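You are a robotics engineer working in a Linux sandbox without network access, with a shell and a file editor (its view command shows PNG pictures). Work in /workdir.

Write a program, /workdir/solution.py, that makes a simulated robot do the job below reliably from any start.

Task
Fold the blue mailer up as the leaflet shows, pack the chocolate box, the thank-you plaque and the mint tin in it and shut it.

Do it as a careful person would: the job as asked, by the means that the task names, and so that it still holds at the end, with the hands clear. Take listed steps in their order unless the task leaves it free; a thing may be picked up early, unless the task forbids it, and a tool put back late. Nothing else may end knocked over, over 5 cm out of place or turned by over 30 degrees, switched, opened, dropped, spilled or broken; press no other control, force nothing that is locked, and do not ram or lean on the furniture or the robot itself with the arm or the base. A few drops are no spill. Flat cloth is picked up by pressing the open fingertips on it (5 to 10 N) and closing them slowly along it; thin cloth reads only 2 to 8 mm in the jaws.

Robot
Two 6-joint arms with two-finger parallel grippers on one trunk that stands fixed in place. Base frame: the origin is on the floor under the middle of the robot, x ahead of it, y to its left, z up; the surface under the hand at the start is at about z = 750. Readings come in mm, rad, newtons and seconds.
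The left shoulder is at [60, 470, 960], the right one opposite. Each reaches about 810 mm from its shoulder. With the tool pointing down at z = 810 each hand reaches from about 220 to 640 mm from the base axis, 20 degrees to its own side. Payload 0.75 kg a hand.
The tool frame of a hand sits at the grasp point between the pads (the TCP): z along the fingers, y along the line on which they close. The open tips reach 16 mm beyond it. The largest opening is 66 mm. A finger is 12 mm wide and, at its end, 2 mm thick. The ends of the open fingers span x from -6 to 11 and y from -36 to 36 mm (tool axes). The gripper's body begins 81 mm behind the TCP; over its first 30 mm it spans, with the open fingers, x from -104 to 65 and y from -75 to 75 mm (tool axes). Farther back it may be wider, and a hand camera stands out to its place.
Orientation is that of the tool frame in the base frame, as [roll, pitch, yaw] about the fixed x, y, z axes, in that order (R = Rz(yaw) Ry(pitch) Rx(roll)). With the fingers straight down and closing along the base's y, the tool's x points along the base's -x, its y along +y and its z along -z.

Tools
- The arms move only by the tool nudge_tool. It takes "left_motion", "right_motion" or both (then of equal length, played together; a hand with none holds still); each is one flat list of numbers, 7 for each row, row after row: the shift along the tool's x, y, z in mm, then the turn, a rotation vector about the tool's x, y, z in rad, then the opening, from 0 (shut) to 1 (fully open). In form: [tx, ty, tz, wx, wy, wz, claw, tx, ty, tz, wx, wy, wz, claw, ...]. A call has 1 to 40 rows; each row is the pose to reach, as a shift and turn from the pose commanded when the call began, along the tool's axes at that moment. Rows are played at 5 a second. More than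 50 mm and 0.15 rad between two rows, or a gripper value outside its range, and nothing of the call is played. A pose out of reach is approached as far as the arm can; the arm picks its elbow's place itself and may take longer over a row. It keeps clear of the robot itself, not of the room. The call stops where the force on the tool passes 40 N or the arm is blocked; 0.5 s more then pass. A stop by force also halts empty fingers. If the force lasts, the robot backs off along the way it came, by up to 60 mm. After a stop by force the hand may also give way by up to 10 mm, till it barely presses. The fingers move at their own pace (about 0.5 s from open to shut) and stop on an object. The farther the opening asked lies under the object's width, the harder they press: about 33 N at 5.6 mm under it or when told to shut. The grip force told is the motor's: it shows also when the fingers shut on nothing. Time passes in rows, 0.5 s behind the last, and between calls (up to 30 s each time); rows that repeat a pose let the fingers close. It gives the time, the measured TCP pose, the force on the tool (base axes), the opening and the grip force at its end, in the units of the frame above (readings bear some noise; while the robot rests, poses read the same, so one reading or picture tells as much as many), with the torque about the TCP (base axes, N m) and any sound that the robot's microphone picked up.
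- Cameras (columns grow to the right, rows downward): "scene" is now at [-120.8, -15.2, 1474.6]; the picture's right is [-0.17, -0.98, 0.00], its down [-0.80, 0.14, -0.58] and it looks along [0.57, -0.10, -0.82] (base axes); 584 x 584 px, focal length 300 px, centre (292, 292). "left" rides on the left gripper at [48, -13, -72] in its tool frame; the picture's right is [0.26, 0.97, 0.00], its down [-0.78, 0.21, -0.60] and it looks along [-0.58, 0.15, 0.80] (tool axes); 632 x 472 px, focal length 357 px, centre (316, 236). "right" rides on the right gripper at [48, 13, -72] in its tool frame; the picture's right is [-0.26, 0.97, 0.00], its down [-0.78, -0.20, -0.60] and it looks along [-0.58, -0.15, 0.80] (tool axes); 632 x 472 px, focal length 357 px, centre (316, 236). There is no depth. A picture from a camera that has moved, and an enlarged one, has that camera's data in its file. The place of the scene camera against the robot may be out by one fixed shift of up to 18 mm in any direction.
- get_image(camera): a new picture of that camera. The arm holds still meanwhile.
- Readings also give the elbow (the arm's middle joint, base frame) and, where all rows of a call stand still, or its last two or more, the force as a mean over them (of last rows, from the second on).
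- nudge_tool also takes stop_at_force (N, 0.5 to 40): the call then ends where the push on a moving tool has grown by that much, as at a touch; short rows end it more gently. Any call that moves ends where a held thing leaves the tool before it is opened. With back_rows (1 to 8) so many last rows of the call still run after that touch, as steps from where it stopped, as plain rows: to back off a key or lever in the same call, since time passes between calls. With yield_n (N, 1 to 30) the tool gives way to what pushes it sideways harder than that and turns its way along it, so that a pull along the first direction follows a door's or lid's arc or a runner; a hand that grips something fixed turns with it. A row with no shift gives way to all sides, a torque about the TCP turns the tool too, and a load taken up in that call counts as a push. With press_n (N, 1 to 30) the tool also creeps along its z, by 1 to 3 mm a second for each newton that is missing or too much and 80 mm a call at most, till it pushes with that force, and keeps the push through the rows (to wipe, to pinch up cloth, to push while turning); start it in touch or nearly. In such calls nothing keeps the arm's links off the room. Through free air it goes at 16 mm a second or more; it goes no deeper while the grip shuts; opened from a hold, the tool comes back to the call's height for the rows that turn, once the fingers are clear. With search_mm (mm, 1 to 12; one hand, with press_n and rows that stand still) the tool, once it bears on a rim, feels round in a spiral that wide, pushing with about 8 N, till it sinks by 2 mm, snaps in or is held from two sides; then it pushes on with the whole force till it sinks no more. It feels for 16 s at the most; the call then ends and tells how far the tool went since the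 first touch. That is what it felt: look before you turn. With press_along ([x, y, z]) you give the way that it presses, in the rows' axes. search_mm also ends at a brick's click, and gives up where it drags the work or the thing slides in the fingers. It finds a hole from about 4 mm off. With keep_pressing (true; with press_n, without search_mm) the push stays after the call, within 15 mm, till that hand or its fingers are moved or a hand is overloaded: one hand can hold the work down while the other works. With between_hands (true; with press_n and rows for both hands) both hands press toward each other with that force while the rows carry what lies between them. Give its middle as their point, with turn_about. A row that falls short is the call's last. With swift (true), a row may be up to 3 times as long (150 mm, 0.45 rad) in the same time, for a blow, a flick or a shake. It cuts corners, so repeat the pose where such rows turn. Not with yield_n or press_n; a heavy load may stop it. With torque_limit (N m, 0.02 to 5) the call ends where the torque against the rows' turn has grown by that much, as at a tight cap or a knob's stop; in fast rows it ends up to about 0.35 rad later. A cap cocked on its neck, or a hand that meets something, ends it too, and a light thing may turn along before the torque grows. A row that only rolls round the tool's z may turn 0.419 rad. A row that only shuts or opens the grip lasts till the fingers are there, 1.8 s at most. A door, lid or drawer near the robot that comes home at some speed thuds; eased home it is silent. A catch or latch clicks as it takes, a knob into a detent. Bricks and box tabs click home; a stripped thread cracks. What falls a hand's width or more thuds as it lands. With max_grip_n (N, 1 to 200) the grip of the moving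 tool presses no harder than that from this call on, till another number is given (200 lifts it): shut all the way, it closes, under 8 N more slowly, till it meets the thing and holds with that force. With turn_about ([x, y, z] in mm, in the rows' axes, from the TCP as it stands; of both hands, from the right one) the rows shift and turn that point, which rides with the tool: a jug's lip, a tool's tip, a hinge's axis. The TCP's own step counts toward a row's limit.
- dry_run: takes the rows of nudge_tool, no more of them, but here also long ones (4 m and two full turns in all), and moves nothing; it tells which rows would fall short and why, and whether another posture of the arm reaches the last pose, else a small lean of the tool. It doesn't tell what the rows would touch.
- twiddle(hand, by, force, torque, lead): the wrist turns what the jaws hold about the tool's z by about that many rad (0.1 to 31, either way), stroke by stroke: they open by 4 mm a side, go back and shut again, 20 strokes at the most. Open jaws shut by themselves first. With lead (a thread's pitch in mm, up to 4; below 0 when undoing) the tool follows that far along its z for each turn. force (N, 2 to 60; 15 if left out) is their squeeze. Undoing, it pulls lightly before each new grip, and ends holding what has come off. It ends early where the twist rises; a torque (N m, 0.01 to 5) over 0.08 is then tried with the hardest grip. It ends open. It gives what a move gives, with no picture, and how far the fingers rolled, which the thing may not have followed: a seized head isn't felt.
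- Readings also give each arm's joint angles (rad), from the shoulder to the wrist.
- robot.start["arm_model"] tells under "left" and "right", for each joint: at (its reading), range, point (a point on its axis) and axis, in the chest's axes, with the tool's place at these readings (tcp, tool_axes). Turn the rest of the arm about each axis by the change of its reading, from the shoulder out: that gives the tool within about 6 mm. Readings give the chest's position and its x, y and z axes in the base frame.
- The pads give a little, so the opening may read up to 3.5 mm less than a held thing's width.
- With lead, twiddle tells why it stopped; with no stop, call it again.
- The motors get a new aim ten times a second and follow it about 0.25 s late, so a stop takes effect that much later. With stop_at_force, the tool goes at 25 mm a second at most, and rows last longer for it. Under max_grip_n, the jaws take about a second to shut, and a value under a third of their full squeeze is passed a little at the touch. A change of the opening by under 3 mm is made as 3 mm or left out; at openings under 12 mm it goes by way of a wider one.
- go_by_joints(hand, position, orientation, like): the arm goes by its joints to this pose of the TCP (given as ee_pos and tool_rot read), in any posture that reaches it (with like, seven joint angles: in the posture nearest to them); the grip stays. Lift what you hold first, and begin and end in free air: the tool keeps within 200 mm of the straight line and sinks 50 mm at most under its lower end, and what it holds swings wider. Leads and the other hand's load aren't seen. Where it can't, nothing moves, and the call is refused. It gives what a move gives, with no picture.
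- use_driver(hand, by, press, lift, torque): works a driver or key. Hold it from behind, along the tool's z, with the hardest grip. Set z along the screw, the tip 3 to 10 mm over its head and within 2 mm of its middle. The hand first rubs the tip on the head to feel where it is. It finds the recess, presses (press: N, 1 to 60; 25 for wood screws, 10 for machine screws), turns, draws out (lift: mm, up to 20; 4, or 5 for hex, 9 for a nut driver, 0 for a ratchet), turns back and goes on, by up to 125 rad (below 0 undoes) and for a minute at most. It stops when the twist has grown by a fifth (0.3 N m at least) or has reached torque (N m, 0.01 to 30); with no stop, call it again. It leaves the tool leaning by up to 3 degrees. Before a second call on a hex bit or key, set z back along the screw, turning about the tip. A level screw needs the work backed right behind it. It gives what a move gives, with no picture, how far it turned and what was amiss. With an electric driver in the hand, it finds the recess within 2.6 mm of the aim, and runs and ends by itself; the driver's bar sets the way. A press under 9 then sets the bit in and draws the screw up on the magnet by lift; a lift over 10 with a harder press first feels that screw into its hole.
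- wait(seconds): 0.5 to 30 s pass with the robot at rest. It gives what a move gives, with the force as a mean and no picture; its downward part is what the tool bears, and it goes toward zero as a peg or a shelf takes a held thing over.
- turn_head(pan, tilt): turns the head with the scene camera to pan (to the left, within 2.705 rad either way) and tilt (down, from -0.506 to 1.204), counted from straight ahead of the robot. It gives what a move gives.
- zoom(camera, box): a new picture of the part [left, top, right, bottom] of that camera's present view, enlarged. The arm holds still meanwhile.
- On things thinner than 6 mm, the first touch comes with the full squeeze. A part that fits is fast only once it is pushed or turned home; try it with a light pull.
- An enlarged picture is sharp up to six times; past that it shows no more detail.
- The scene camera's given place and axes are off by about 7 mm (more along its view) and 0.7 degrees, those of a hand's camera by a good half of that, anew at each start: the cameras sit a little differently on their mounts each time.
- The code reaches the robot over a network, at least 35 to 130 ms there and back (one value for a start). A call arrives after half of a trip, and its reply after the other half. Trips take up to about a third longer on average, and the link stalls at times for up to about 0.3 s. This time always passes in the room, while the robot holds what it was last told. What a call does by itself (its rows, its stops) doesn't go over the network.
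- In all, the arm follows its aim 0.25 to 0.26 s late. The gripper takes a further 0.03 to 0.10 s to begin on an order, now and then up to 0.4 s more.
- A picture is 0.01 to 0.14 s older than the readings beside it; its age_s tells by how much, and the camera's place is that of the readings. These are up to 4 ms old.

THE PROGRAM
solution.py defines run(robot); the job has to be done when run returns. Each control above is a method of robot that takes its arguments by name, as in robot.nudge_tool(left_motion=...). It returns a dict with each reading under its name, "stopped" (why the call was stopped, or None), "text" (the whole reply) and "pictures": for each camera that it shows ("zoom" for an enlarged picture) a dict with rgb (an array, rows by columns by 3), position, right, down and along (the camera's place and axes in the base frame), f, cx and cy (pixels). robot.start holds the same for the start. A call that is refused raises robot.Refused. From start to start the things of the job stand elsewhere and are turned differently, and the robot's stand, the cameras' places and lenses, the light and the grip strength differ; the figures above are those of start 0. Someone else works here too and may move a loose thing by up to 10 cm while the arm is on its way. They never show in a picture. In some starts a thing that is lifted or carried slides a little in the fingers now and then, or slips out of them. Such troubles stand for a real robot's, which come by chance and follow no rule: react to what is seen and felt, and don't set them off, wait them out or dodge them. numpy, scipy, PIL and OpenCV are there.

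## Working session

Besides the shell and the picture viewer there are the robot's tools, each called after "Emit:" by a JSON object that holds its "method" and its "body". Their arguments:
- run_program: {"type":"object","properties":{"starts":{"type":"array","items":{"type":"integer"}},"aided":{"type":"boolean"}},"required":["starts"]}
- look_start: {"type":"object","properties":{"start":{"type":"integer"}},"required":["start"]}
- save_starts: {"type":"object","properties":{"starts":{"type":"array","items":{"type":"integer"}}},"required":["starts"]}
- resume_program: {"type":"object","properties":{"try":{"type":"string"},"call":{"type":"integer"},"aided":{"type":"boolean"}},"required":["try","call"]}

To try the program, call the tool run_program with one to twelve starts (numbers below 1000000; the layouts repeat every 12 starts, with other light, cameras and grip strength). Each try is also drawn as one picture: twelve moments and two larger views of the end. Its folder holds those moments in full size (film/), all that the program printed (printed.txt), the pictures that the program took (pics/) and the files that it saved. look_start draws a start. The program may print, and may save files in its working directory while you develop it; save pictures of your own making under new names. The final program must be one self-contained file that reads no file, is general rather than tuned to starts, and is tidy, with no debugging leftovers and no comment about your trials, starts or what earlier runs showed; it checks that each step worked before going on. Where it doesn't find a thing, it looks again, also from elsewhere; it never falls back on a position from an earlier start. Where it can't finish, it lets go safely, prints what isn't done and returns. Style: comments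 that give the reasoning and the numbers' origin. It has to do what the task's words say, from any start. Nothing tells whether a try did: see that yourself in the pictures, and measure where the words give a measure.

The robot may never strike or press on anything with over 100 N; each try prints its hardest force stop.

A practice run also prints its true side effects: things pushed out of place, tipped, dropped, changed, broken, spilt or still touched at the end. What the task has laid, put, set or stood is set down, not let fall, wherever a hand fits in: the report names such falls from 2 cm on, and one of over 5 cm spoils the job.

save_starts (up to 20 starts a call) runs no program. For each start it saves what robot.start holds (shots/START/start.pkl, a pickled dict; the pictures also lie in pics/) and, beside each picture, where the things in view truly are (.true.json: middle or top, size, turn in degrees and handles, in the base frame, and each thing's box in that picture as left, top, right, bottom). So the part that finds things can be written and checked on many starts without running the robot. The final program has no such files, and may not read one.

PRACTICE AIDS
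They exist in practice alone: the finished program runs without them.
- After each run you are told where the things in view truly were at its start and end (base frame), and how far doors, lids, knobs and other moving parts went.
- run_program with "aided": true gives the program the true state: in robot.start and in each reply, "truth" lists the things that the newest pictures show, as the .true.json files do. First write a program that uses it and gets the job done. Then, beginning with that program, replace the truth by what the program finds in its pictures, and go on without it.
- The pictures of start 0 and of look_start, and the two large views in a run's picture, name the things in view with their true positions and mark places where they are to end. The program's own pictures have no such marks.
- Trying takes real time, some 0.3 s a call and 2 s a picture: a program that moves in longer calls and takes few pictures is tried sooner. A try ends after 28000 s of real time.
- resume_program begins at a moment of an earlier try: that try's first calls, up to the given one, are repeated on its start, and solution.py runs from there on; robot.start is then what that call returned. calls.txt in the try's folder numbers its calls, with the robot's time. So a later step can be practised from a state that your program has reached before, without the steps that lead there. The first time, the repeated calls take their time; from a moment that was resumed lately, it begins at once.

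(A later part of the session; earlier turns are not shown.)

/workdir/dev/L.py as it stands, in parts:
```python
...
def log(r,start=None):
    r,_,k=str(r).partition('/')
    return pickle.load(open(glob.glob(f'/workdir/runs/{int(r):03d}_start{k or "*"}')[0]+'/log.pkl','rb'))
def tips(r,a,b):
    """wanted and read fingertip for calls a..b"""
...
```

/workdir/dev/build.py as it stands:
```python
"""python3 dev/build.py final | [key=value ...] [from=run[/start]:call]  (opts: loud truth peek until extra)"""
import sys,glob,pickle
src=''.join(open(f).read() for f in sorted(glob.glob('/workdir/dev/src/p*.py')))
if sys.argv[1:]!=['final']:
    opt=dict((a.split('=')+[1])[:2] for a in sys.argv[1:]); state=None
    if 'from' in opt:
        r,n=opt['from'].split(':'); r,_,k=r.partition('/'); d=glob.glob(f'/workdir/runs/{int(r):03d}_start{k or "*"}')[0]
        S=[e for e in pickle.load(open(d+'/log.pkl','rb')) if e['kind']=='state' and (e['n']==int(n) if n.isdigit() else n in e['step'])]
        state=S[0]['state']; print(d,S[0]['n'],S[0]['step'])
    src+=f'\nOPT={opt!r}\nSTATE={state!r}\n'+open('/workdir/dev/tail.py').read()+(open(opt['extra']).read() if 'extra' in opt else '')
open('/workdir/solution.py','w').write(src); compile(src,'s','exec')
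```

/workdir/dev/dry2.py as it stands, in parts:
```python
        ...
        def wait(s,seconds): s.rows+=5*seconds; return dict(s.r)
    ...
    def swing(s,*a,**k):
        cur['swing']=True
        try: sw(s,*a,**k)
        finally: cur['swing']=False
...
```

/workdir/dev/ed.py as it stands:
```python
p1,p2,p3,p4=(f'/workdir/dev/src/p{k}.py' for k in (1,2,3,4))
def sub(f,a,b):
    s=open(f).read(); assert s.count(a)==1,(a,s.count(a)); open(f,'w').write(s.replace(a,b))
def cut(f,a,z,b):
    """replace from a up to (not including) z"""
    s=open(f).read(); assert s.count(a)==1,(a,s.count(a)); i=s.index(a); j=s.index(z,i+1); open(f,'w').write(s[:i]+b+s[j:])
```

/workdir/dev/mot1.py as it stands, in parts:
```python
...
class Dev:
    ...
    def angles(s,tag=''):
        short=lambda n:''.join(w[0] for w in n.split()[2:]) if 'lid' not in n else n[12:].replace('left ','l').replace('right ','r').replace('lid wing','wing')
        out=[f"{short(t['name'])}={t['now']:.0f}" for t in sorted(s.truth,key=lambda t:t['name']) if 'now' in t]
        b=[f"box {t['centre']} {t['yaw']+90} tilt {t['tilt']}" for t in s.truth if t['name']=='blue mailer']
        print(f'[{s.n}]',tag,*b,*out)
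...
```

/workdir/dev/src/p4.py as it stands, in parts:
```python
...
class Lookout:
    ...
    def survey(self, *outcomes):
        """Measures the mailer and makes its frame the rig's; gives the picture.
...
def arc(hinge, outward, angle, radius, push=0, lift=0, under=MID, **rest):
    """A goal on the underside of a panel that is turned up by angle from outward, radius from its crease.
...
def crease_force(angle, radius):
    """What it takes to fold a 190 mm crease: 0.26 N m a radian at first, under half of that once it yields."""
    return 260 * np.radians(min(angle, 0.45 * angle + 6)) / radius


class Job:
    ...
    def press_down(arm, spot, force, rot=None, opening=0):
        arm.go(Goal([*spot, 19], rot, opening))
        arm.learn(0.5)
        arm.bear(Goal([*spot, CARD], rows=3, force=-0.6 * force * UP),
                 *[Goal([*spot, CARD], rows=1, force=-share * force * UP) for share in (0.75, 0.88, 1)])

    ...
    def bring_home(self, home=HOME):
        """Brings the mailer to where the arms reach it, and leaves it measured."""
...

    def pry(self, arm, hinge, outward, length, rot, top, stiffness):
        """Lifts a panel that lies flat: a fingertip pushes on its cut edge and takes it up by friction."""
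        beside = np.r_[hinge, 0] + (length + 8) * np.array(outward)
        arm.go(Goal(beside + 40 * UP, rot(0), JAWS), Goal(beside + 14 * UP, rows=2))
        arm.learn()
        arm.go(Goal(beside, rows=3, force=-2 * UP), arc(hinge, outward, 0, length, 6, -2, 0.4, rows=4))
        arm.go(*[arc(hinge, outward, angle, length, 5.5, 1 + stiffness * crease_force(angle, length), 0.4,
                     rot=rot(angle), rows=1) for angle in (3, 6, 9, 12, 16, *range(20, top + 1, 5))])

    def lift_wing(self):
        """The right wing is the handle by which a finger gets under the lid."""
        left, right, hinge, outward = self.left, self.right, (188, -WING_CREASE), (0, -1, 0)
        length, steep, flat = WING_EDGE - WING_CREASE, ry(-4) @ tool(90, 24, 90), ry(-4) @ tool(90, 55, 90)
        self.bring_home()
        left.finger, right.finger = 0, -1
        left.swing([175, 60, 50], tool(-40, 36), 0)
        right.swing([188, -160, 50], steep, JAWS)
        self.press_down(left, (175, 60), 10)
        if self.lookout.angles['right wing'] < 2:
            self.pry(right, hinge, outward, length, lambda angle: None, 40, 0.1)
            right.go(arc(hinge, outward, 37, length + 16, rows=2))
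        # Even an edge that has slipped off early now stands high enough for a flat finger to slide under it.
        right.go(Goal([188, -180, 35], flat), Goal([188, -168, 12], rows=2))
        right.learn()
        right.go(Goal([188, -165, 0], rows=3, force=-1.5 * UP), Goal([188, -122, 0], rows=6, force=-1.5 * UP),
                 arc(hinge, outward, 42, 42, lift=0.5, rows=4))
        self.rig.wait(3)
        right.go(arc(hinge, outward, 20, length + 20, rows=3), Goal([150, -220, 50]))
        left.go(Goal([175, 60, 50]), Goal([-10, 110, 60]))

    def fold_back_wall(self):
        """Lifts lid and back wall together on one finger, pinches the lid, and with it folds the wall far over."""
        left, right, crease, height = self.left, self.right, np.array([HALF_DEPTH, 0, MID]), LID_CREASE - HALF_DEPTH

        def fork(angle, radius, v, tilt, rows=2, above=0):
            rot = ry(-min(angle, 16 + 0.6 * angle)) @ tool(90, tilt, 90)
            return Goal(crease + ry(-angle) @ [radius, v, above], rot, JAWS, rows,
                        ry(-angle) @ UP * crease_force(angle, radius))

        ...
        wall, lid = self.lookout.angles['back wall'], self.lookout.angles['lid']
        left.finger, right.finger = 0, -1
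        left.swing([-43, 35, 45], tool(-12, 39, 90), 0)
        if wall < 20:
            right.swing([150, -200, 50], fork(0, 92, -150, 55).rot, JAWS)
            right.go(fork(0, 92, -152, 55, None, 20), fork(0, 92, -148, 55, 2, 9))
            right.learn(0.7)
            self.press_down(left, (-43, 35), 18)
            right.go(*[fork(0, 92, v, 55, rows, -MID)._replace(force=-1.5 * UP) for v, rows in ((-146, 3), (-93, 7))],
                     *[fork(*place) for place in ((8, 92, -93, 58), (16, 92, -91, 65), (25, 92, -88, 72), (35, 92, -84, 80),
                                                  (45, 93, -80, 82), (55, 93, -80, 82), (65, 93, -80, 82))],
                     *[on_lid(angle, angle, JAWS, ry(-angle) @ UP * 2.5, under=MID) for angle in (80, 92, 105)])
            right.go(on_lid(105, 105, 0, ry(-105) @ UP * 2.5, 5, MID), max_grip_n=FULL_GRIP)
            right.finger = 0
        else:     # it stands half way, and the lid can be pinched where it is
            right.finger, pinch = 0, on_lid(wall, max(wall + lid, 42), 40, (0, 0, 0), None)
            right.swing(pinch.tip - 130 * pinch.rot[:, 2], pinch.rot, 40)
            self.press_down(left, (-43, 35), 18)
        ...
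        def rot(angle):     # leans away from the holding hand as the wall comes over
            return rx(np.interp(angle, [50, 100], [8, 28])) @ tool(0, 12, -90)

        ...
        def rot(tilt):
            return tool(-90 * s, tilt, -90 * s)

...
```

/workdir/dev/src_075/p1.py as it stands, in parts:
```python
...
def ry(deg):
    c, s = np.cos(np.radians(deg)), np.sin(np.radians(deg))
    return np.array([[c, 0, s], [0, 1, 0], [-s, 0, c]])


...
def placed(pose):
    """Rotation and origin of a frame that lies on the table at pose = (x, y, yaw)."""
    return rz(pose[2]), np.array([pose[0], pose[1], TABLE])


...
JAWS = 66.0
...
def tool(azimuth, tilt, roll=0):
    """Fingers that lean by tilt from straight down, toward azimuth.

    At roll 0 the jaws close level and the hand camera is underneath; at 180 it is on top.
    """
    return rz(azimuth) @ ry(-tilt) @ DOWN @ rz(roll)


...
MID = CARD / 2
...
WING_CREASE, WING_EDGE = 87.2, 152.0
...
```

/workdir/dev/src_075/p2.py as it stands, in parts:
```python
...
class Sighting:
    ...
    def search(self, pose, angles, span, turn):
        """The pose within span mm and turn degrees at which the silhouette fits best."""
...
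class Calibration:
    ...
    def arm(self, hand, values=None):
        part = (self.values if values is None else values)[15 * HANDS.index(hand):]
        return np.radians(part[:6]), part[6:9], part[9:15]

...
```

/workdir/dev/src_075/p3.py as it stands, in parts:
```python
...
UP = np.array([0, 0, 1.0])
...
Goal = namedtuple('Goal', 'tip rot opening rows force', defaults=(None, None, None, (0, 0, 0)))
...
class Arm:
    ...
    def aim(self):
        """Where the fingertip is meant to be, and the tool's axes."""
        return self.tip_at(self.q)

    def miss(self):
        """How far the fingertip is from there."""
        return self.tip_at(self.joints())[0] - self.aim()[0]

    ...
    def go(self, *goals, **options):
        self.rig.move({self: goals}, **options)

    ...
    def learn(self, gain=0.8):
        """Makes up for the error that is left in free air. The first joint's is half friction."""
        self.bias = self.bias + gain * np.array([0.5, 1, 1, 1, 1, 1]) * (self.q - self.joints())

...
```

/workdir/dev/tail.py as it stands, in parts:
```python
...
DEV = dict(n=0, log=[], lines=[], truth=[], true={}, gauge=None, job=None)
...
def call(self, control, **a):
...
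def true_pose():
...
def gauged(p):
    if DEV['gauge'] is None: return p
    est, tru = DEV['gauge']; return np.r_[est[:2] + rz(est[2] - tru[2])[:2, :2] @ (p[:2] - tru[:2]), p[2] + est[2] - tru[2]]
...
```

View /workdir/runs/078_start12/film.png

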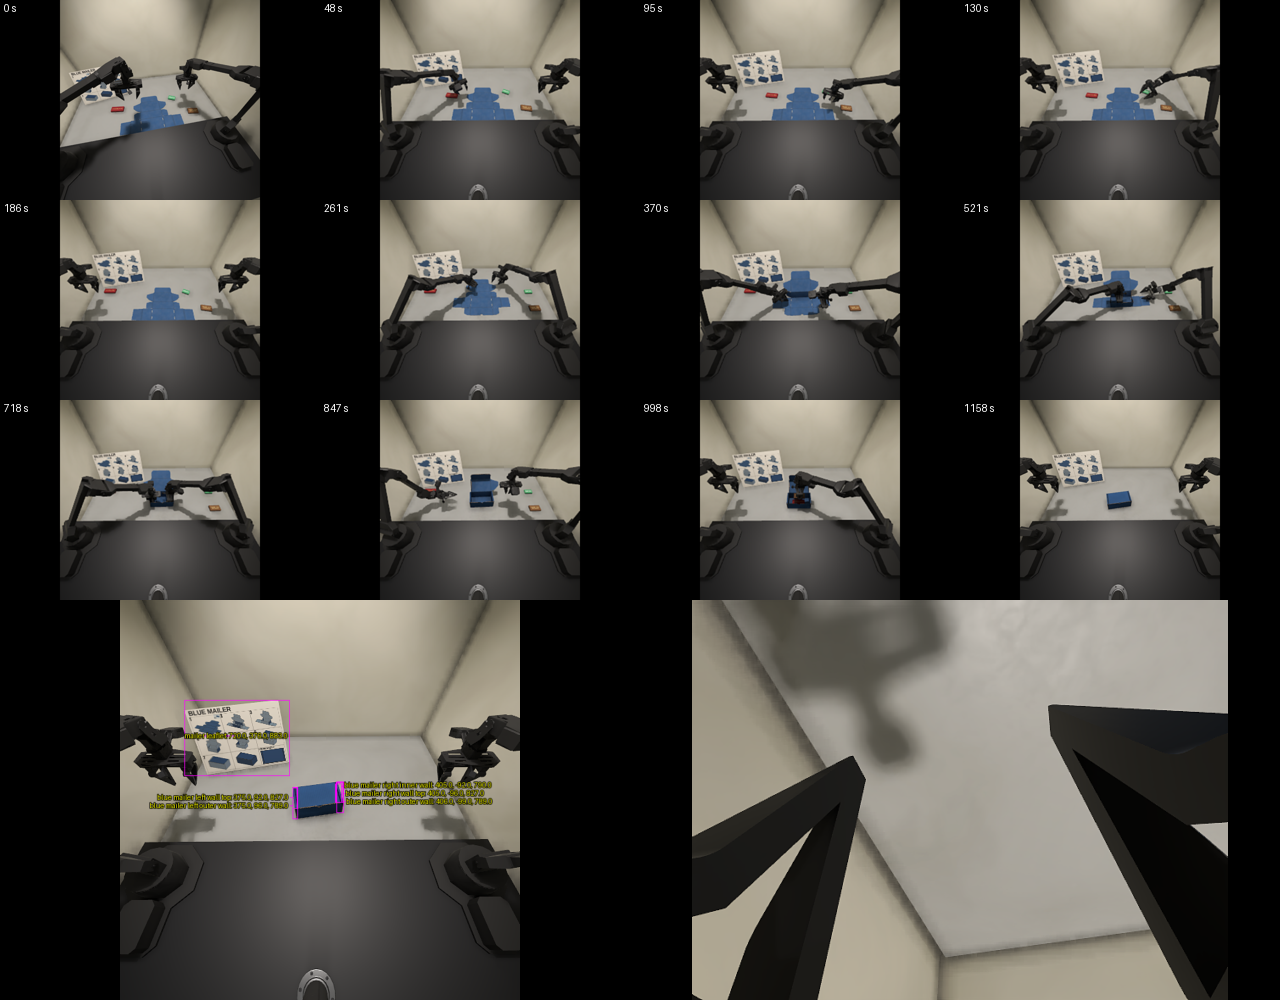

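```bash
cd /workdir && grep -A6 -E "RAISE THE LEFT" runs/078_start12/dev.txt runs/078_start15/dev.txt -h | grep -E "RAISE|low" | cut -c1-150; grep -h -A4 "FRONT WALL" runs/078_start15/dev.txt | cut -c1-130; grep -h -A7 "ROLL IN THE RIGHT" runs/078_start17/dev.txt | cut -c1-140; python3 - <<'E'
exec(open('/workdir/dev/L.py').read())
for k,name,step in ((12,'chocolate box','move the choc'),(19,'thank-you plaque','pack the thank')):
    L=log(f'78/{k}'); s=[e for e in L if e['kind']=='state' and step in e['step']]
    for e in L:
        if 'arms' in e and s[0]['n']<e['n']<s[1]['n']+12 and e['r'].get('truth'):
            for t in e['r']['truth']:
                if t['name']==name: print(k,e['n'],e['kind'],t['centre'],t['yaw'],e['frame'][1].round())
E
```

```text
315 RAISE THE LEFT SIDE t=612
346   at [394.4 -20.8   2.3] err [-0.7 -0.9 -0.4] lid=-42/-44 low=-1/0 lwt=5/-0 liw=-4/-0 fw=91/90 bw=86/88 
346 RAISE THE LEFT SIDE t=673
363   at [395.6 -21.7   1.9] err [-1.5 -1.1 -0. ] lid=-42 low=47/46 lwt=50/53 liw=22/20 fw=89/88 bw=85/88 
376   at [394.4 -19.3   2.4] err [-0.6 -0.  -1. ] lid=-40/-44 low=90 lwt=90/80 liw=90 fw=90/88 bw=90/88 
331 RAISE THE LEFT SIDE t=698
361   at [397.1 -25.5  -1. ] err [-1.   0.5 -0.1] lid=-43 low=-0/0 lwt=0/0 liw=1/0 fw=91/90 bw=86/88 
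361 RAISE THE LEFT SIDE t=756
378   at [398.3 -26.   -1.4] err [-1.   0.4 -0.3] lid=-44 low=0/1 lwt=0/-0 liw=0/-0 fw=91/90 bw=86/88 
378 RAISE THE LEFT SIDE t=793
395   at [399.6 -27.5  -1.8] err [-0.9 -0.3  0.2] lid=-44 low=46/45 lwt=50/53 liw=22/20 fw=89/88 bw=86/88 
414   at [399.5 -30.8  -2.2] err [-0.7  0.6 -0.9] lid=-42 low=90/90 lwt=90/80 liw=90 fw=90/89 bw=90/88 
185 STAND UP THE FRONT WALL t=352
186   at [392.  -12.    0.6] err [-0.4  0.2 -0.3] 
202   at [399.2 -10.7   1.6] err [-0.7  0.2 -0.2] fw=7 lid=-44 lfe=1/0 rfe=1 
202 STAND UP THE FRONT WALL t=410
203   at [399.1 -10.6   1.6] err [-0.8  0.3 -0.2] 
220   at [407.5 -11.5   4.2] err [-0.4  0.7  0. ] fw=92 lid=-44 lfe=-32/-30 rfe=-29/-30 
220 FOLD IN THE LEFT FRONT EAR t=462
221   at [407.5 -11.5   4.2] err [-0.4  0.7 -0. ] 
285 ROLL IN THE RIGHT SIDE t=581
287     stopped in row 4 (right hand): the held thing left the tool; the comma
297   at [396.8 -22.7  -0.4] err [-0.1 -0.2  0. ] lid=-45 row=90/90 rwt=90/69 riw=90 fw=86/85 bw=83/86 
303   at [396.9 -22.6  -0.4] err [-0.1 -0.1 -0. ] lid=-45 row=90/90 rwt=90/69 riw=90 fw=86/85 bw=83/86 
303 ROLL IN THE RIGHT SIDE t=626
307     heard: click, click 
310   at [395.8 -23.4  -1. ] err [-0.1 -0.5  0.1] lid=-45 row=90/90 rwt=90/81 riw=90 fw=86/86 bw=85/87 
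316   at [395.7 -23.3  -1. ] err [-0.3 -0.6  0.2] lid=-45 row=90/90 rwt=90/88 riw=90 fw=87/86 bw=86/88 
316 RAISE THE LEFT SIDE t=655
318   at [396.1 -21.8  -0.9] err [-1.  -0.6  0.5] 
322   at [395.9 -21.1  -0.9] err [-0.6  0.   0.1] 
330   at [395.1 -22.9  -0.9] err [-1.   0.2 -0.4] 
12 66 nudge_tool [468.0, 252.0, 758.0] -97.0 [462. 256. 750.]
12 67 nudge_tool [468.0, 252.0, 758.0] -97.0 [462. 256. 750.]
12 68 zoom [468.0, 252.0, 758.0] -97.0 [462. 256. 750.]
12 69 nudge_tool [505.0, 267.0, 758.0] -102.0 [462. 256. 750.]
12 70 nudge_tool [532.0, 274.0, 758.0] -101.0 [462. 256. 750.]
12 71 nudge_tool [532.0, 274.0, 758.0] -101.0 [462. 256. 750.]
12 72 nudge_tool [532.0, 274.0, 758.0] -101.0 [  0.   0. 750.]
12 73 zoom [532.0, 274.0, 758.0] -101.0 [462. 256. 750.]
12 74 zoom [532.0, 274.0, 758.0] -101.0 [462. 256. 750.]
12 75 zoom [532.0, 274.0, 758.0] -101.0 [462. 256. 750.]
12 76 zoom [532.0, 274.0, 758.0] -101.0 [462. 256. 750.]
12 77 zoom [532.0, 274.0, 758.0] -101.0 [462. 256. 750.]
12 78 zoom [532.0, 274.0, 758.0] -101.0 [462. 256. 750.]
12 79 nudge_tool [532.0, 274.0, 758.0] -101.0 [525. 278. 750.]
12 80 nudge_tool [532.0, 274.0, 758.0] -101.0 [525. 278. 750.]
12 81 zoom [532.0, 274.0, 758.0] -101.0 [525. 278. 750.]
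12 82 nudge_tool [532.0, 274.0, 758.0] -101.0 [524. 278. 750.]
12 83 nudge_tool [532.0, 274.0, 758.0] -101.0 [524. 278. 750.]
12 84 nudge_tool [530.0, 275.0, 758.0] -101.0 [524. 278. 750.]
12 85 nudge_tool [530.0, 275.0, 784.0] -101.0 [524. 278. 750.]
12 86 nudge_tool [527.0, 475.0, 786.0] -91.0 [520. 475. 750.]
12 87 nudge_tool [528.0, 474.0, 773.0] -91.0 [520. 475. 750.]
12 88 nudge_tool [528.0, 474.0, 758.0] -91.0 [520. 475. 750.]
12 89 nudge_tool [528.0, 474.0, 758.0] -91.0 [520. 475. 750.]
19 455 zoom [315.0, -475.0, 758.0] -89.0 [379.  -1. 750.]
19 456 zoom [315.0, -475.0, 758.0] -89.0 [379.  -1. 750.]
19 457 zoom [315.0, -475.0, 758.0] -89.0 [379.  -1. 750.]
19 458 nudge_tool [315.0, -475.0, 758.0] -89.0 [ 312. -476.  750.]
19 459 nudge_tool [315.0, -475.0, 758.0] -89.0 [ 312. -476.  750.]
19 460 zoom [315.0, -475.0, 758.0] -89.0 [ 312. -476.  750.]
19 461 nudge_tool [349.0, -443.0, 758.0] -94.0 [ 313. -476.  750.]
19 462 nudge_tool [361.0, -436.0, 758.0] -95.0 [ 313. -476.  750.]
19 463 nudge_tool [361.0, -437.0, 758.0] -96.0 [ 313. -476.  750.]
19 464 nudge_tool [361.0, -437.0, 758.0] -96.0 [  0.   0. 750.]
19 465 nudge_tool [361.0, -437.0, 758.0] -96.0 [  0.   0. 750.]
19 466 zoom [361.0, -437.0, 758.0] -96.0 [ 313. -476.  750.]
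19 467 zoom [361.0, -437.0, 758.0] -96.0 [379.  -1. 750.]
19 468 turn_head [361.0, -437.0, 758.0] -96.0 [379.  -1. 750.]
19 469 get_image [361.0, -437.0, 758.0] -96.0 [379.  -1. 750.]
19 470 zoom [361.0, -437.0, 758.0] -96.0 [379.  -1. 750.]
19 471 zoom [361.0, -437.0, 758.0] -96.0 [379.  -1. 750.]
19 472 turn_head [361.0, -437.0, 758.0] -96.0 [379.  -1. 750.]
19 473 get_image [361.0, -437.0, 758.0] -96.0 [379.  -1. 750.]
19 474 zoom [361.0, -437.0, 758.0] -96.0 [379.  -1. 750.]
19 475 zoom [361.0, -437.0, 758.0] -96.0 [379.  -1. 750.]
19 476 zoom [361.0, -437.0, 758.0] -96.0 [379.  -1. 750.]
19 477 nudge_tool [361.0, -437.0, 758.0] -96.0 [ 360. -438.  750.]
19 478 nudge_tool [361.0, -437.0, 758.0] -96.0 [ 360. -438.  750.]
19 479 zoom [361.0, -437.0, 758.0] -96.0 [ 360. -438.  750.]
19 480 nudge_tool [361.0, -437.0, 758.0] -96.0 [ 358. -438.  750.]
19 481 nudge_tool [361.0, -437.0, 758.0] -96.0 [ 358. -438.  750.]
19 482 nudge_tool [363.0, -437.0, 758.0] -96.0 [ 358. -438.  750.]
```

```bash
cd /workdir && cat > /tmp/a.py <<'E'
exec(open('/workdir/dev/L.py').read())
import io,contextlib
for r in ('78/15','78/12','78/14','78/17','78/19','78/21'):
    L=log(r); S=[e for e in L if e['kind']=='state']
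    for s,t in zip(S,S[1:]):
        if 'raise the' in s['step'] or 'front wall' in s['step']:
            o=io.StringIO()
            with contextlib.redirect_stdout(o): tips(r,s['n'],t['n'])
            ls=o.getvalue().split('\n')
            k=[i for i,l in enumerate(ls) if ' 252.    1.]' in l or '-252.    1.]' in l or '[-130.   60.    1.]' in l]
            if k: print(r,s['step'][6:20],'FAIL' if s['step']==t['step'] else '  ok','|',ls[k[0]-1].split('miss')[1].split(']')[0],'|',ls[k[0]].split('miss')[1].split('F')[0],'|',ls[k[0]+1].split('miss')[1].split(']')[0])
E
python3 /tmp/a.py
```

```text
78/15 the right side   ok |  [-2.5 -0.8 -3.2 |  [-0.7  0.1 -0.8] [ 0.1  0.6 -1.3]  |  [2.  4.9 3.9
78/12 up the front w   ok |  [ 0.5 -5.6 -1.2 |  [ 1.  -0.6  0.1] [-0.9 -1.4  2. ]  |  [18.6 -2.6  5.2
78/12 the right side   ok |  [-2.2 -1.9 -2.6 |  [ 0.1 -1.   0.7] [ 0.9  0.9 -1.9]  |  [1.6 5.5 5.6
78/14 the right side   ok |  [-1.8  0.8 -3.2 |  [-1.4 -1.3 -0.4] [ 0.5  0.8 -1.9]  |  [0.5 4.8 5. 
78/17 up the front w   ok |  [ 1.7 -4.  -0.9 |  [ 1.6 -0.1  1.7] [-0.4 -1.8  1.6]  |  [14.7 -2.8  2. 
78/17 the right side   ok |  [-0.8 -1.4 -4.  |  [-1.2 -0.9  0.2] [ 0.6  0.2 -1.4]  |  [0.6 4.4 4.7
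78/19 up the front w   ok |  [-2.8 -2.8 -7.4 |  [ 1.7 -1.1  1.5] [-0.8 -1.3  1.5]  |  [ 6.9 -4.  -1.7
```

```bash
cd /workdir && cat > /tmp/a.py <<'E'
exec(open('/workdir/dev/L.py').read())
import io,contextlib,re
for r in ('78/15','78/12','78/14','78/17','78/19','78/21','75/1','75/6','75/8'):
    L=log(r); S=[e for e in L if e['kind']=='state']
    for s,t in zip(S,S[1:]):
        if 'raise the' in s['step'] or 'front wall' in s['step']:
            o=io.StringIO()
            with contextlib.redirect_stdout(o): tips(r,s['n'],t['n'])
            ls=o.getvalue().split('\n')
            k=[i for i,l in enumerate(ls) if re.search(r'(25[12]\.|-13[01]\. +60\.) +1\.\]',l)]
            if k: print(r,s['step'][6:20],'FAIL' if s['step']==t['step'] else '  ok','|',ls[k[0]-1].split('miss')[1].split(']')[0],'|',ls[k[0]].split('miss')[1].split(']')[0],'|',ls[k[0]+1].split('miss')[1].split(']')[0])
E
python3 /tmp/a.py | sort -k2,4 -s
```

```text
78/15 the left side FAIL |  [ 0.7 -2.8  3.9 |  [-2.4 -0.3 -0.6 |  [ -8.5 -14.3   2.7
78/15 the left side FAIL |  [ 0.8 -1.   3.2 |  [-1.2 -0.4 -0.4 |  [ -8.2 -15.5   2.9
78/15 the left side   ok |  [ 0.8 -2.3  3.8 |  [-2.2 -0.1 -0.8 |  [ 0.3 -6.9  5.2
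78/12 the left side FAIL |  [ 1.8 -2.5  2.9 |  [-2.5 -0.5 -0.1 |  [ -7.6 -12.6   3.2
78/12 the left side   ok |  [ 2.2 -2.5  3.9 |  [-2.6 -0.3 -1.  |  [-0.2 -5.9  4.2
78/14 the left side   ok |  [-0.6  1.6 -2.3 |  [-0.7 -0.  -1.1 |  [ 0.2 -3.4  2.9
78/17 the left side   ok |  [ 1.5 -1.9  4.7 |  [ 0.1 -0.1  0.4 |  [ 2.  -9.2  7. 
78/19 the left side   ok |  [ 1.1 -1.8  4.8 |  [-0.6 -0.1 -0.6 |  [ 2.  -6.5  4.9
78/21 the left side   ok |  [ 2.  -2.1  5.9 |  [ 0.6  0.4 -0.3 |  [ 1.6 -6.4  5.6
75/1 the left side   ok |  [-0.2  0.7 -4.  |  [-1.5  0.5 -0.5 |  [-0.2 -4.   3.9
75/6 the left side   ok |  [-0.4  2.9 -4.4 |  [-1.4 -0.  -0.1 |  [-0.5 -6.6  5.5
75/8 the left side   ok |  [ 3.4 -3.2  4.4 |  [-3.5 -0.8 -0.9 |  [-1.4 -7.4  5.3
78/15 the right side   ok |  [-2.5 -0.8 -3.2 |  [-0.7  0.1 -0.8 |  [2.  4.9 3.9
78/12 the right side   ok |  [-2.2 -1.9 -2.6 |  [ 0.1 -1.   0.7 |  [1.6 5.5 5.6
78/14 the right side   ok |  [-1.8  0.8 -3.2 |  [-1.4 -1.3 -0.4 |  [0.5 4.8 5. 
78/17 the right side   ok |  [-0.8 -1.4 -4.  |  [-1.2 -0.9  0.2 |  [0.6 4.4 4.7
78/19 the right side   ok |  [-3.1 -1.4 -4.4 |  [-0.2 -0.5 -0.2 |  [2.4 5.8 5.4
78/21 the right side   ok |  [-0.1 -1.2 -3.1 |  [-1.3 -0.6 -0.3 |  [-0.8  3.9  4.1
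75/1 the right side   ok |  [-0.9 -0.8 -2.1 |  [ 0.3 -1.3  0.2 |  [0.5 6.7 6.4
75/6 the right side   ok |  [-1.4 -1.6 -4.1 |  [-1.5 -0.6 -0.4 |  [-3.8 10.7  1.9
75/8 the right side   ok |  [-1.1 -3.  -3.5 |  [-1.2 -0.8 -0.9 |  [0.1 7.2 5.8
78/15 up the front w FAIL |  [ 1.9 -6.8 -5.9 |  [ 2.3 -0.1  0.4 |  [ 41.8 -15.6   2.8
78/15 up the front w   ok |  [ 1.3 -5.6 -6.2 |  [ 4.2 -1.4  0.4 |  [27.3 -9.7  4.3
78/12 up the front w   ok |  [ 0.5 -5.6 -1.2 |  [ 1.  -0.6  0.1 |  [18.6 -2.6  5.2
78/14 up the front w   ok |  [-0.8 -2.   0.6 |  [ 5.5 -0.6  0.9 |  [18.8 -2.1  5. 
78/17 up the front w   ok |  [ 1.7 -4.  -0.9 |  [ 1.6 -0.1  1.7 |  [14.7 -2.8  2. 
78/19 up the front w   ok |  [-2.8 -2.8 -7.4 |  [ 1.7 -1.1  1.5 |  [ 6.9 -4.  -1.7
78/21 up the front w   ok |  [ 1.6 -4.3 -0.3 |  [ 3.5 -1.3  0.3 |  [16.3 -2.1  3.9
75/1 up the front w   ok |  [-4.1 -7.7 -9.7 |  [1.7 1.5 2.8 |  [19.5 -3.2  6.1
75/6 up the front w   ok |  [-3.4 -4.3 -2.2 |  [ 1.7 -3.2 -0.4 |  [16.2 -3.9  4.9
75/8 up the front w   ok |  [ 1.3 -3.6 -5.  |  [ 2.7 -1.8 -0.2 |  [24.1 -7.7  3.5
```

```bash
cd /workdir && cat > /tmp/e.py <<'E'
exec(open('/workdir/dev/ed.py').read())
cut(p4,"    def lift_wing(self):","    def fold_back_wall(self):",'''    def lift_wing(self):
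        """The right wing is the handle by which a finger gets under the lid. It must not stand too steeply for that."""
        left, right, hinge, outward = self.left, self.right, (188, -WING_CREASE), (0, -1, 0)
        length = WING_EDGE - WING_CREASE
        self.bring_home()
        left.finger, right.finger = 0, -1
        left.swing([175, 60, 50], tool(-40, 36), 0)
        right.swing([188, -160, 50], ry(-4) @ tool(90, 24, 90), JAWS)
        self.press_down(left, (175, 60), 10)
        # Under an edge that stands up a little already, the finger slips in as far as its push takes it.
        top, push = (40, 5.5) if self.lookout.angles['right wing'] < 2 else (30, 3)
        self.pry(right, hinge, outward, length, lambda angle: None, top, 0.1, push)
        self.rig.wait(3)
        right.go(arc(hinge, outward, top - 3, length + 16, rows=2), Goal([150, -220, 50]))
        left.go(Goal([175, 60, 50]), Goal([-10, 110, 60]))

''')
sub(p4,"rot, top, stiffness):","rot, top, stiffness, push=5.5):")
sub(p4,"angle, length, 5.5, 1 +","angle, length, push, 1 +")
sub(p4,'''            right.go(*[fork(0, 92, v, 55, rows, -MID)._replace(force=-1.5 * UP) for v, rows in ((-146, 3), (-93, 7))],
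''','''            # The finger keeps just off the table: pushed along it at this slant, it would dig in.
            right.go(fork(0, 92, -146, 55, 2, 2.5), fork(0, 92, -95, 55, 6, 2),
''')
E
python3 /tmp/e.py; cat > dev/x_pry.py <<'E'

def pry(self, arm, hinge, outward, length, rot, top, stiffness, push=5.5):
    s = arm.side
    def pk(tag):
        DEV['peeking'] = 1; self.rig.call('get_image', camera='scene'); DEV['peeking'] = 0
        a = DEV['true'].get('left inner wall', 0) + DEV['true'].get('left wall top', 0) + DEV['true'].get('left outer wall', 0); p = arm.aim()[0] + arm.miss(); tp = gauged(true_pose()) - self.lookout.pose
        d = p - np.r_[hinge, MID] - [tp[0], tp[1], 0]; r = np.radians(a)
        return f"{a:.1f}:({d[1]*np.cos(r)+d[2]*np.sin(r)-length:.1f},{-d[1]*np.sin(r)+d[2]*np.cos(r):.1f})"
    for tilt, down, push, lift in ((20, 2, 5.5, 1), (20, 4, 5.5, 1), (20, 2, 8, 1), (20, 2, 3.5, 1), (8, 2, 5.5, 1), (32, 2, 5.5, 1), (20, 2, 5.5, 0)):
        self.lookout.survey()
        R = tool(-90 * s, tilt, -90 * s); beside = np.r_[hinge, 0] + (length + 8) * np.array(outward); out = []
        arm.go(Goal(beside + 40 * UP, R, JAWS), Goal(beside + 14 * UP, rows=2)); arm.learn()
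        arm.go(Goal(beside, rows=3, force=-down * UP)); out.append(pk(''))
        arm.go(arc(hinge, outward, 0, length, push + .5, -down, 0.4, rows=4)); out.append(pk(''))
        arm.go(*[arc(hinge, outward, angle, length, push, lift, 0.4, rows=1) for angle in (3, 6, 9)]); out.append(pk(''))
        self.rig.wait(2); out.append(pk(''))
        arm.go(*[arc(hinge, outward, angle, length, push, lift, 0.4, rows=1) for angle in (12, 15)]); out.append(pk(''))
        self.rig.wait(2); out.append(pk(''))
        arm.go(arc(hinge, outward, 15, length + 16, rows=2))
        print(tilt, down, push, lift, *out)
    raise Enough
Job.pry = pry
E
python3 dev/build.py extra=dev/x_pry.py from=78/15:361
```

```text
/workdir/runs/078_start15 361 raise the left side
```

Emit:
{"method": "resume_program", "body": {"try": "078_start15", "call": 361, "aided": true}}

```text
start 15: the program ran to its end; ended at 858 s after 110 calls; force stops 0; side effects: gift box is still touched; gift box front is still touched; gift box lid is still touched; gift box right inner is still touched; picture: runs/079_start15/film.png
truly, at the start (base frame, mm): blue mailer middle [313.0, -18.0, 751.0], turned -123.0 degrees; chocolate box middle [460.0, 370.0, 758.0], turned -89.0 degrees; blue mailer inside top [316.0, -20.0, 753.0], turned -123.0 degrees; thank-you plaque middle [322.0, -264.0, 758.0], turned -87.0 degrees; mint tin middle [516.0, -340.0, 758.0], turned -76.0 degrees; blue mailer right lid wing middle [406.0, -215.0, 751.0], turned to 0.0 degrees (shut 90.0, open 0.0); blue mailer right back ear middle [325.0, -169.0, 751.0], turned to 0.0 degrees (shut 90.0, open 0.0); blue mailer left front ear middle [300.0, 133.0, 751.0], turned to -0.0 degrees (shut 90.0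, open 0.0); blue mailer front wall middle [234.0, 33.0, 751.0], turned to -0.0 degrees (shut 90.0, open 0.0); blue mailer left outer wall middle [387.0, 96.0, 751.0], turned to -0.0 degrees (shut 90.0, open 0.0); blue mailer right outer wall middle [239.0, -132.0, 751.0], turned to -0.0 degrees (shut 90.0, open 0.0); blue mailer right wall top middle [217.0, -166.0, 751.0], turned to 0.0 degrees (shut 90.0, open 0.0); blue mailer lid middle [469.0, -119.0, 751.0], turned to -0.0 degrees (shut 90.0, open 0.0); blue mailer back wall middle [392.0, -69.0, 751.0], turned to -0.0 degrees (shut 90.0, open 0.0); blue mailer right inner wall middle [195.0, -200.0, 751.0], turned to 0.0 degrees (shut 90.0, open 0.0); blue mailer left wall top middle [409.0, 130.0, 751.0], turned to 0.0 degrees (shut 90.0, open 0.0)
truly, at the end (base frame, mm): blue mailer middle [406.0, -34.0, 751.0], turned -93.0 degrees; chocolate box middle [458.0, 476.0, 758.0], turned -90.0 degrees; blue mailer inside top [410.0, -34.0, 753.0], turned -93.0 degrees; thank-you plaque middle [325.0, -478.0, 758.0], turned -89.0 degrees; mint tin middle [516.0, -453.0, 758.0], turned -89.0 degrees; blue mailer right inner wall middle [401.0, -125.0, 790.0], turned to 91.1 degrees (shut 90.0, open 0.0); blue mailer right outer wall middle [401.0, -132.0, 789.0], turned to 89.6 degrees (shut 90.0, open 0.0); blue mailer right back ear middle [433.0, -131.0, 789.0], turned to 89.5 degrees (shut 90.0, open 0.0); blue mailer left inner wall middle [418.0, 183.0, 752.0], turned to -0.2 degrees (shut 90.0, open 0.0); blue mailer right wall top middle [401.0, -129.0, 827.0], turned to 88.4 degrees (shut 90.0, open 0.0); blue mailer left wall top middle [416.0, 143.0, 752.0], turned to -0.4 degrees (shut 90.0, open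 0.0); blue mailer front wall middle [350.0, -31.0, 789.0], turned to 90.2 degrees (shut 90.0, open 0.0); blue mailer back wall middle [464.0, -37.0, 789.0], turned to 87.8 degrees (shut 90.0, open 0.0); blue mailer left outer wall middle [413.0, 102.0, 752.0], turned to 0.4 degrees (shut 90.0, open 0.0); blue mailer left front ear middle [379.0, 70.0, 788.0], turned to 73.8 degrees (shut 90.0, open 0.0); blue mailer left back ear middle [444.0, 60.0, 789.0], turned to 87.2 degrees (shut 90.0, open 0.0)
truly, parts that move: blue mailer right lid wing turns from 90 (shut) to 0 (open) degrees: 0 at the start, -1.3 to 43.4 on the way, 10.1 at the end; blue mailer right back ear turns from 90 (shut) to 0 (open) degrees: 0 at the start, -61.9 to 172 on the way, 89.5 at the end; blue mailer left front ear turns from 90 (shut) to 0 (open) degrees: -0 at the start, -56.5 to 172 on the way, 73.8 at the end; blue mailer front wall turns from 90 (shut) to 0 (open) degrees: -0 at the start, -0 to 154.6 on the way, 90.2 at the end; blue mailer left outer wall turns from 90 (shut) to 0 (open) degrees: -0 at the start, -0 to 4.6 on the way, 0.4 at the end; blue mailer right outer wall turns from 90 (shut) to 0 (open) degrees: -0 at the start, -0 to 90.7 on the way, 89.6 at the end; blue mailer right wall top turns from 90 (shut) to 0 (open) degrees: 0 at the start, -1.7 to 92.9 on the way, 88.4 at the end; blue mailer lid turns from 90 (shut) to 0 (open) degrees: -0 at the start, -77.6 to 2.4 on the way, -45.8 at the end
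20 2 5.5 1 0.3:(10.0,-2.3) 0.0:(0.3,-1.3) 12.9:(0.4,-1.7) 13.6:(0.5,-1.2) 19.1:(0.4,-1.2) 19.8:(0.7,-1.3)
20 4 5.5 1 -0.4:(8.8,-1.3) -0.4:(0.5,-0.8) 12.7:(0.4,-1.3) 13.2:(0.5,-1.2) 19.2:(0.5,-1.3) 20.2:(0.5,-1.5)
20 2 8 1 0.2:(9.2,-2.4) -0.2:(0.5,-1.5) 5.3:(0.8,4.6) 11.9:(0.5,-2.2) 18.4:(0.7,-2.0) 19.4:(0.5,-1.8)
20 2 3.5 1 0.2:(8.3,-2.5) 0.0:(0.7,-1.6) 10.8:(0.7,-1.8) 11.6:(0.2,-1.4) 17.3:(0.5,-1.2) 18.0:(0.4,-1.3)
8 2 5.5 1 0.0:(8.5,-2.6) -0.1:(0.0,-2.0) 9.8:(0.2,-2.1) 10.4:(0.4,-2.0) 16.1:(0.2,-1.9) 16.8:(0.4,-1.8)
32 2 5.5 1 0.5:(10.6,-2.5) 0.3:(0.7,-2.0) 12.0:(0.6,-1.6) 12.7:(0.5,-1.4) 19.0:(0.8,-1.8) 19.7:(0.6,-1.5)
20 2 5.5 0 -0.2:(9.3,-1.7) -0.3:(0.4,-1.0) 10.8:(0.8,-1.4) 11.5:(0.7,-1.4) 18.2:(0.6,-1.3) 18.9:(0.5,-1.4)
```

```bash
cd /workdir && cat > dev/x_pry.py <<'E'

def pry(self, arm, hinge, outward, length, rot, top, stiffness, push=5.5):
    def pk():
        DEV['peeking'] = 1; self.rig.call('get_image', camera='scene'); DEV['peeking'] = 0
        a = DEV['true'].get('right wing', 0); p = arm.aim()[0] + arm.miss(); tp = gauged(true_pose())
        R, o = placed(tp); A, b = self.rig.frame; d = (b + A @ p - o) @ R - np.r_[hinge, MID]; r = np.radians(a); d[1] *= -1
        print(f"{a:.1f} lid {DEV['true'].get('lid', 0)} {DEV['true'].get('back wall', 0)}: u {d[0]:.1f} r {d[1]*np.cos(r)+d[2]*np.sin(r)-length:.1f} n {-d[1]*np.sin(r)+d[2]*np.cos(r):.1f}", tp.round(1), arm.miss().round(1), self.rig.reply['right_contact_force'])
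    beside = np.r_[hinge, 0] + (length + 8) * np.array(outward)
    arm.go(Goal(beside + 40 * UP, rot(0), JAWS), Goal(beside + 14 * UP, rows=2)); arm.learn()
    arm.go(Goal(beside, rows=3, force=-2 * UP), arc(hinge, outward, 0, length, 6, -2, 0.4, rows=4)); pk()
    for angles in ((3, 6, 9), (12, 16), (20,), (25,), (30,), (35,), (40,)):
        arm.go(*[arc(hinge, outward, angle, length, push, 1 + stiffness * crease_force(angle, length), 0.4, rot=rot(angle), rows=1) for angle in angles]); pk()
    raise Enough
Job.pry = pry
E
python3 dev/build.py extra=dev/x_pry.py from=75/4:138
```

```text
/workdir/runs/075_start4 138 lift the right wing
```

Emit:
{"method": "resume_program", "body": {"try": "075_start4", "call": 138, "aided": true}}

```text
start 4: the program ran to its end; ended at 294 s after 44 calls; force stops 0; side effects: gift box lid is still touched; gift box right dust is still touched; picture: runs/080_start4/film.png
truly, at the start (base frame, mm): blue mailer middle [285.0, -3.0, 751.0], turned -96.0 degrees; chocolate box middle [355.0, 380.0, 758.0], turned -74.0 degrees; blue mailer inside top [289.0, -4.0, 753.0], turned -96.0 degrees; thank-you plaque middle [409.0, -255.0, 758.0], turned -53.0 degrees; mint tin middle [530.0, -236.0, 758.0], turned -52.0 degrees; blue mailer left outer wall middle [299.0, 132.0, 751.0], turned to -0.0 degrees (shut 90.0, open 0.0); blue mailer left wall top middle [303.0, 173.0, 751.0], turned to 0.0 degrees (shut 90.0, open 0.0); blue mailer left back ear middle [389.0, 107.0, 751.0], turned to 0.0 degrees (shut 90.0, open 0.0); blue mailer right back ear middle [364.0, -133.0, 751.0], turned to 0.0 degrees (shut 90.0, open 0.0); blue mailer left inner wall middle [307.0, 213.0, 751.0], turned to 0.0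 degrees (shut 90.0, open 0.0); blue mailer right lid wing middle [458.0, -137.0, 751.0], turned to 0.0 degrees (shut 90.0, open 0.0); blue mailer left front ear middle [205.0, 126.0, 751.0], turned to -0.0 degrees (shut 90.0, open 0.0); blue mailer right wall top middle [266.0, -179.0, 751.0], turned to 0.0 degrees (shut 90.0, open 0.0); blue mailer right outer wall middle [271.0, -139.0, 751.0], turned to -0.0 degrees (shut 90.0, open 0.0); blue mailer right inner wall middle [262.0, -219.0, 751.0], turned to 0.0 degrees (shut 90.0, open 0.0); blue mailer back wall middle [378.0, -13.0, 751.0], turned to -0.0 degrees (shut 90.0, open 0.0)
truly, at the end (base frame, mm): blue mailer middle [395.0, -18.0, 752.0], turned -91.0 degrees; chocolate box middle [358.0, 480.0, 758.0], turned -90.0 degrees; blue mailer inside top [399.0, -18.0, 753.0], turned -91.0 degrees; thank-you plaque middle [409.0, -474.0, 758.0], turned -90.0 degrees; mint tin middle [519.0, -476.0, 758.0], turned -90.0 degrees; blue mailer left lid wing middle [583.0, 95.0, 752.0], turned to 0.2 degrees (shut 90.0, open 0.0); blue mailer right lid wing middle [580.0, -127.0, 771.0], turned to 45.4 degrees (shut 90.0, open 0.0); blue mailer lid middle [582.0, -20.0, 751.0], turned to 0.0 degrees (shut 90.0, open 0.0); blue mailer left back ear middle [490.0, 101.0, 752.0], turned to 0.1 degrees (shut 90.0, open 0.0); blue mailer back wall middle [490.0, -19.0, 751.0], turned to -0.0 degrees (shut 90.0, open 0.0); blue mailer right back ear middle [486.0, -139.0, 752.0], turned to 0.1 degrees (shut 90.0, open 0.0); blue mailer tuck flap middle [671.0, -22.0, 751.0], turned to 0.1 degrees (shut 90.0, open 0.0); blue mailer left outer wall middle [397.0, 118.0, 752.0], turned to 0.0 degrees (shut 90.0,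 open 0.0); blue mailer right outer wall middle [393.0, -154.0, 752.0], turned to 0.0 degrees (shut 90.0, open 0.0); blue mailer left wall top middle [398.0, 159.0, 752.0], turned to 0.2 degrees (shut 90.0, open 0.0); blue mailer right wall top middle [393.0, -194.0, 752.0], turned to 0.4 degrees (shut 90.0, open 0.0)
truly, parts that move: blue mailer left outer wall turns from 90 (shut) to 0 (open) degrees: -0 at the start, -0 to -0 on the way, 0 at the end; blue mailer left wall top turns from 90 (shut) to 0 (open) degrees: 0 at the start, 0 to 0.2 on the way, 0.2 at the end; blue mailer left back ear turns from 90 (shut) to 0 (open) degrees: 0 at the start, -0.1 to 0.1 on the way, 0.1 at the end; blue mailer right back ear turns from 90 (shut) to 0 (open) degrees: 0 at the start, -0.2 to 0.1 on the way, 0.1 at the end; blue mailer left inner wall turns from 90 (shut) to 0 (open) degrees: 0 at the start, 0 to 0 on the way, -0 at the end; blue mailer right lid wing turns from 90 (shut) to 0 (open) degrees: 0 at the start, 0 to 45.4 on the way, 45.4 at the end; blue mailer left front ear turns from 90 (shut) to 0 (open) degrees: -0 at the start, -0 to -0 on the way, 0 at the end; blue mailer right wall top turns from 90 (shut) to 0 (open) degrees: 0 at the start, 0 to 0.4 on the way, 0.4 at the end
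0.1 lid 0.0 -0.0: u -4.4 r 0.7 n 0.1 [395.4 -19.1  -1. ] [-0.7  0.2  0.6] [-6.1, -12.8, 3.0]
7.4 lid 0.0 -0.0: u -4.0 r 0.6 n -0.1 [396.4 -18.6  -0.9] [ 0.8  0.8 -1.4] [0.5, -9.1, -5.5]
16.3 lid 0.0 -0.0: u -4.1 r 0.8 n -0.7 [396.6 -18.7  -0.8] [1.3 1.2 0.2] [0.5, -8.7, -4.2]
19.2 lid 0.0 -0.0: u -4.3 r 0.9 n -0.1 [396.6 -18.9  -0.8] [ 1.1  0.7 -0.3] [-1.3, -8.6, -4.7]
25.6 lid 0.0 -0.0: u -4.2 r 0.8 n -0.8 [396.6 -18.9  -0.8] [1.1 1.2 0.6] [3.6, -6.2, -2.7]
31.5 lid 0.0 -0.0: u -3.9 r 0.8 n -0.4 [396.6 -18.9  -0.8] [1.4 2.  1.9] [1.2, -8.5, -3.0]
34.8 lid 0.0 -0.0: u -4.1 r 1.0 n 0.1 [396.6 -18.9  -0.8] [1.2 1.2 0.8] [2.3, -7.2, -2.9]
45.4 lid 0.0 -0.0: u -3.8 r 1.2 n -0.2 [396.6 -18.9  -0.8] [1.4 5.2 5.5] [-4.3, -8.3, 1.6]
```

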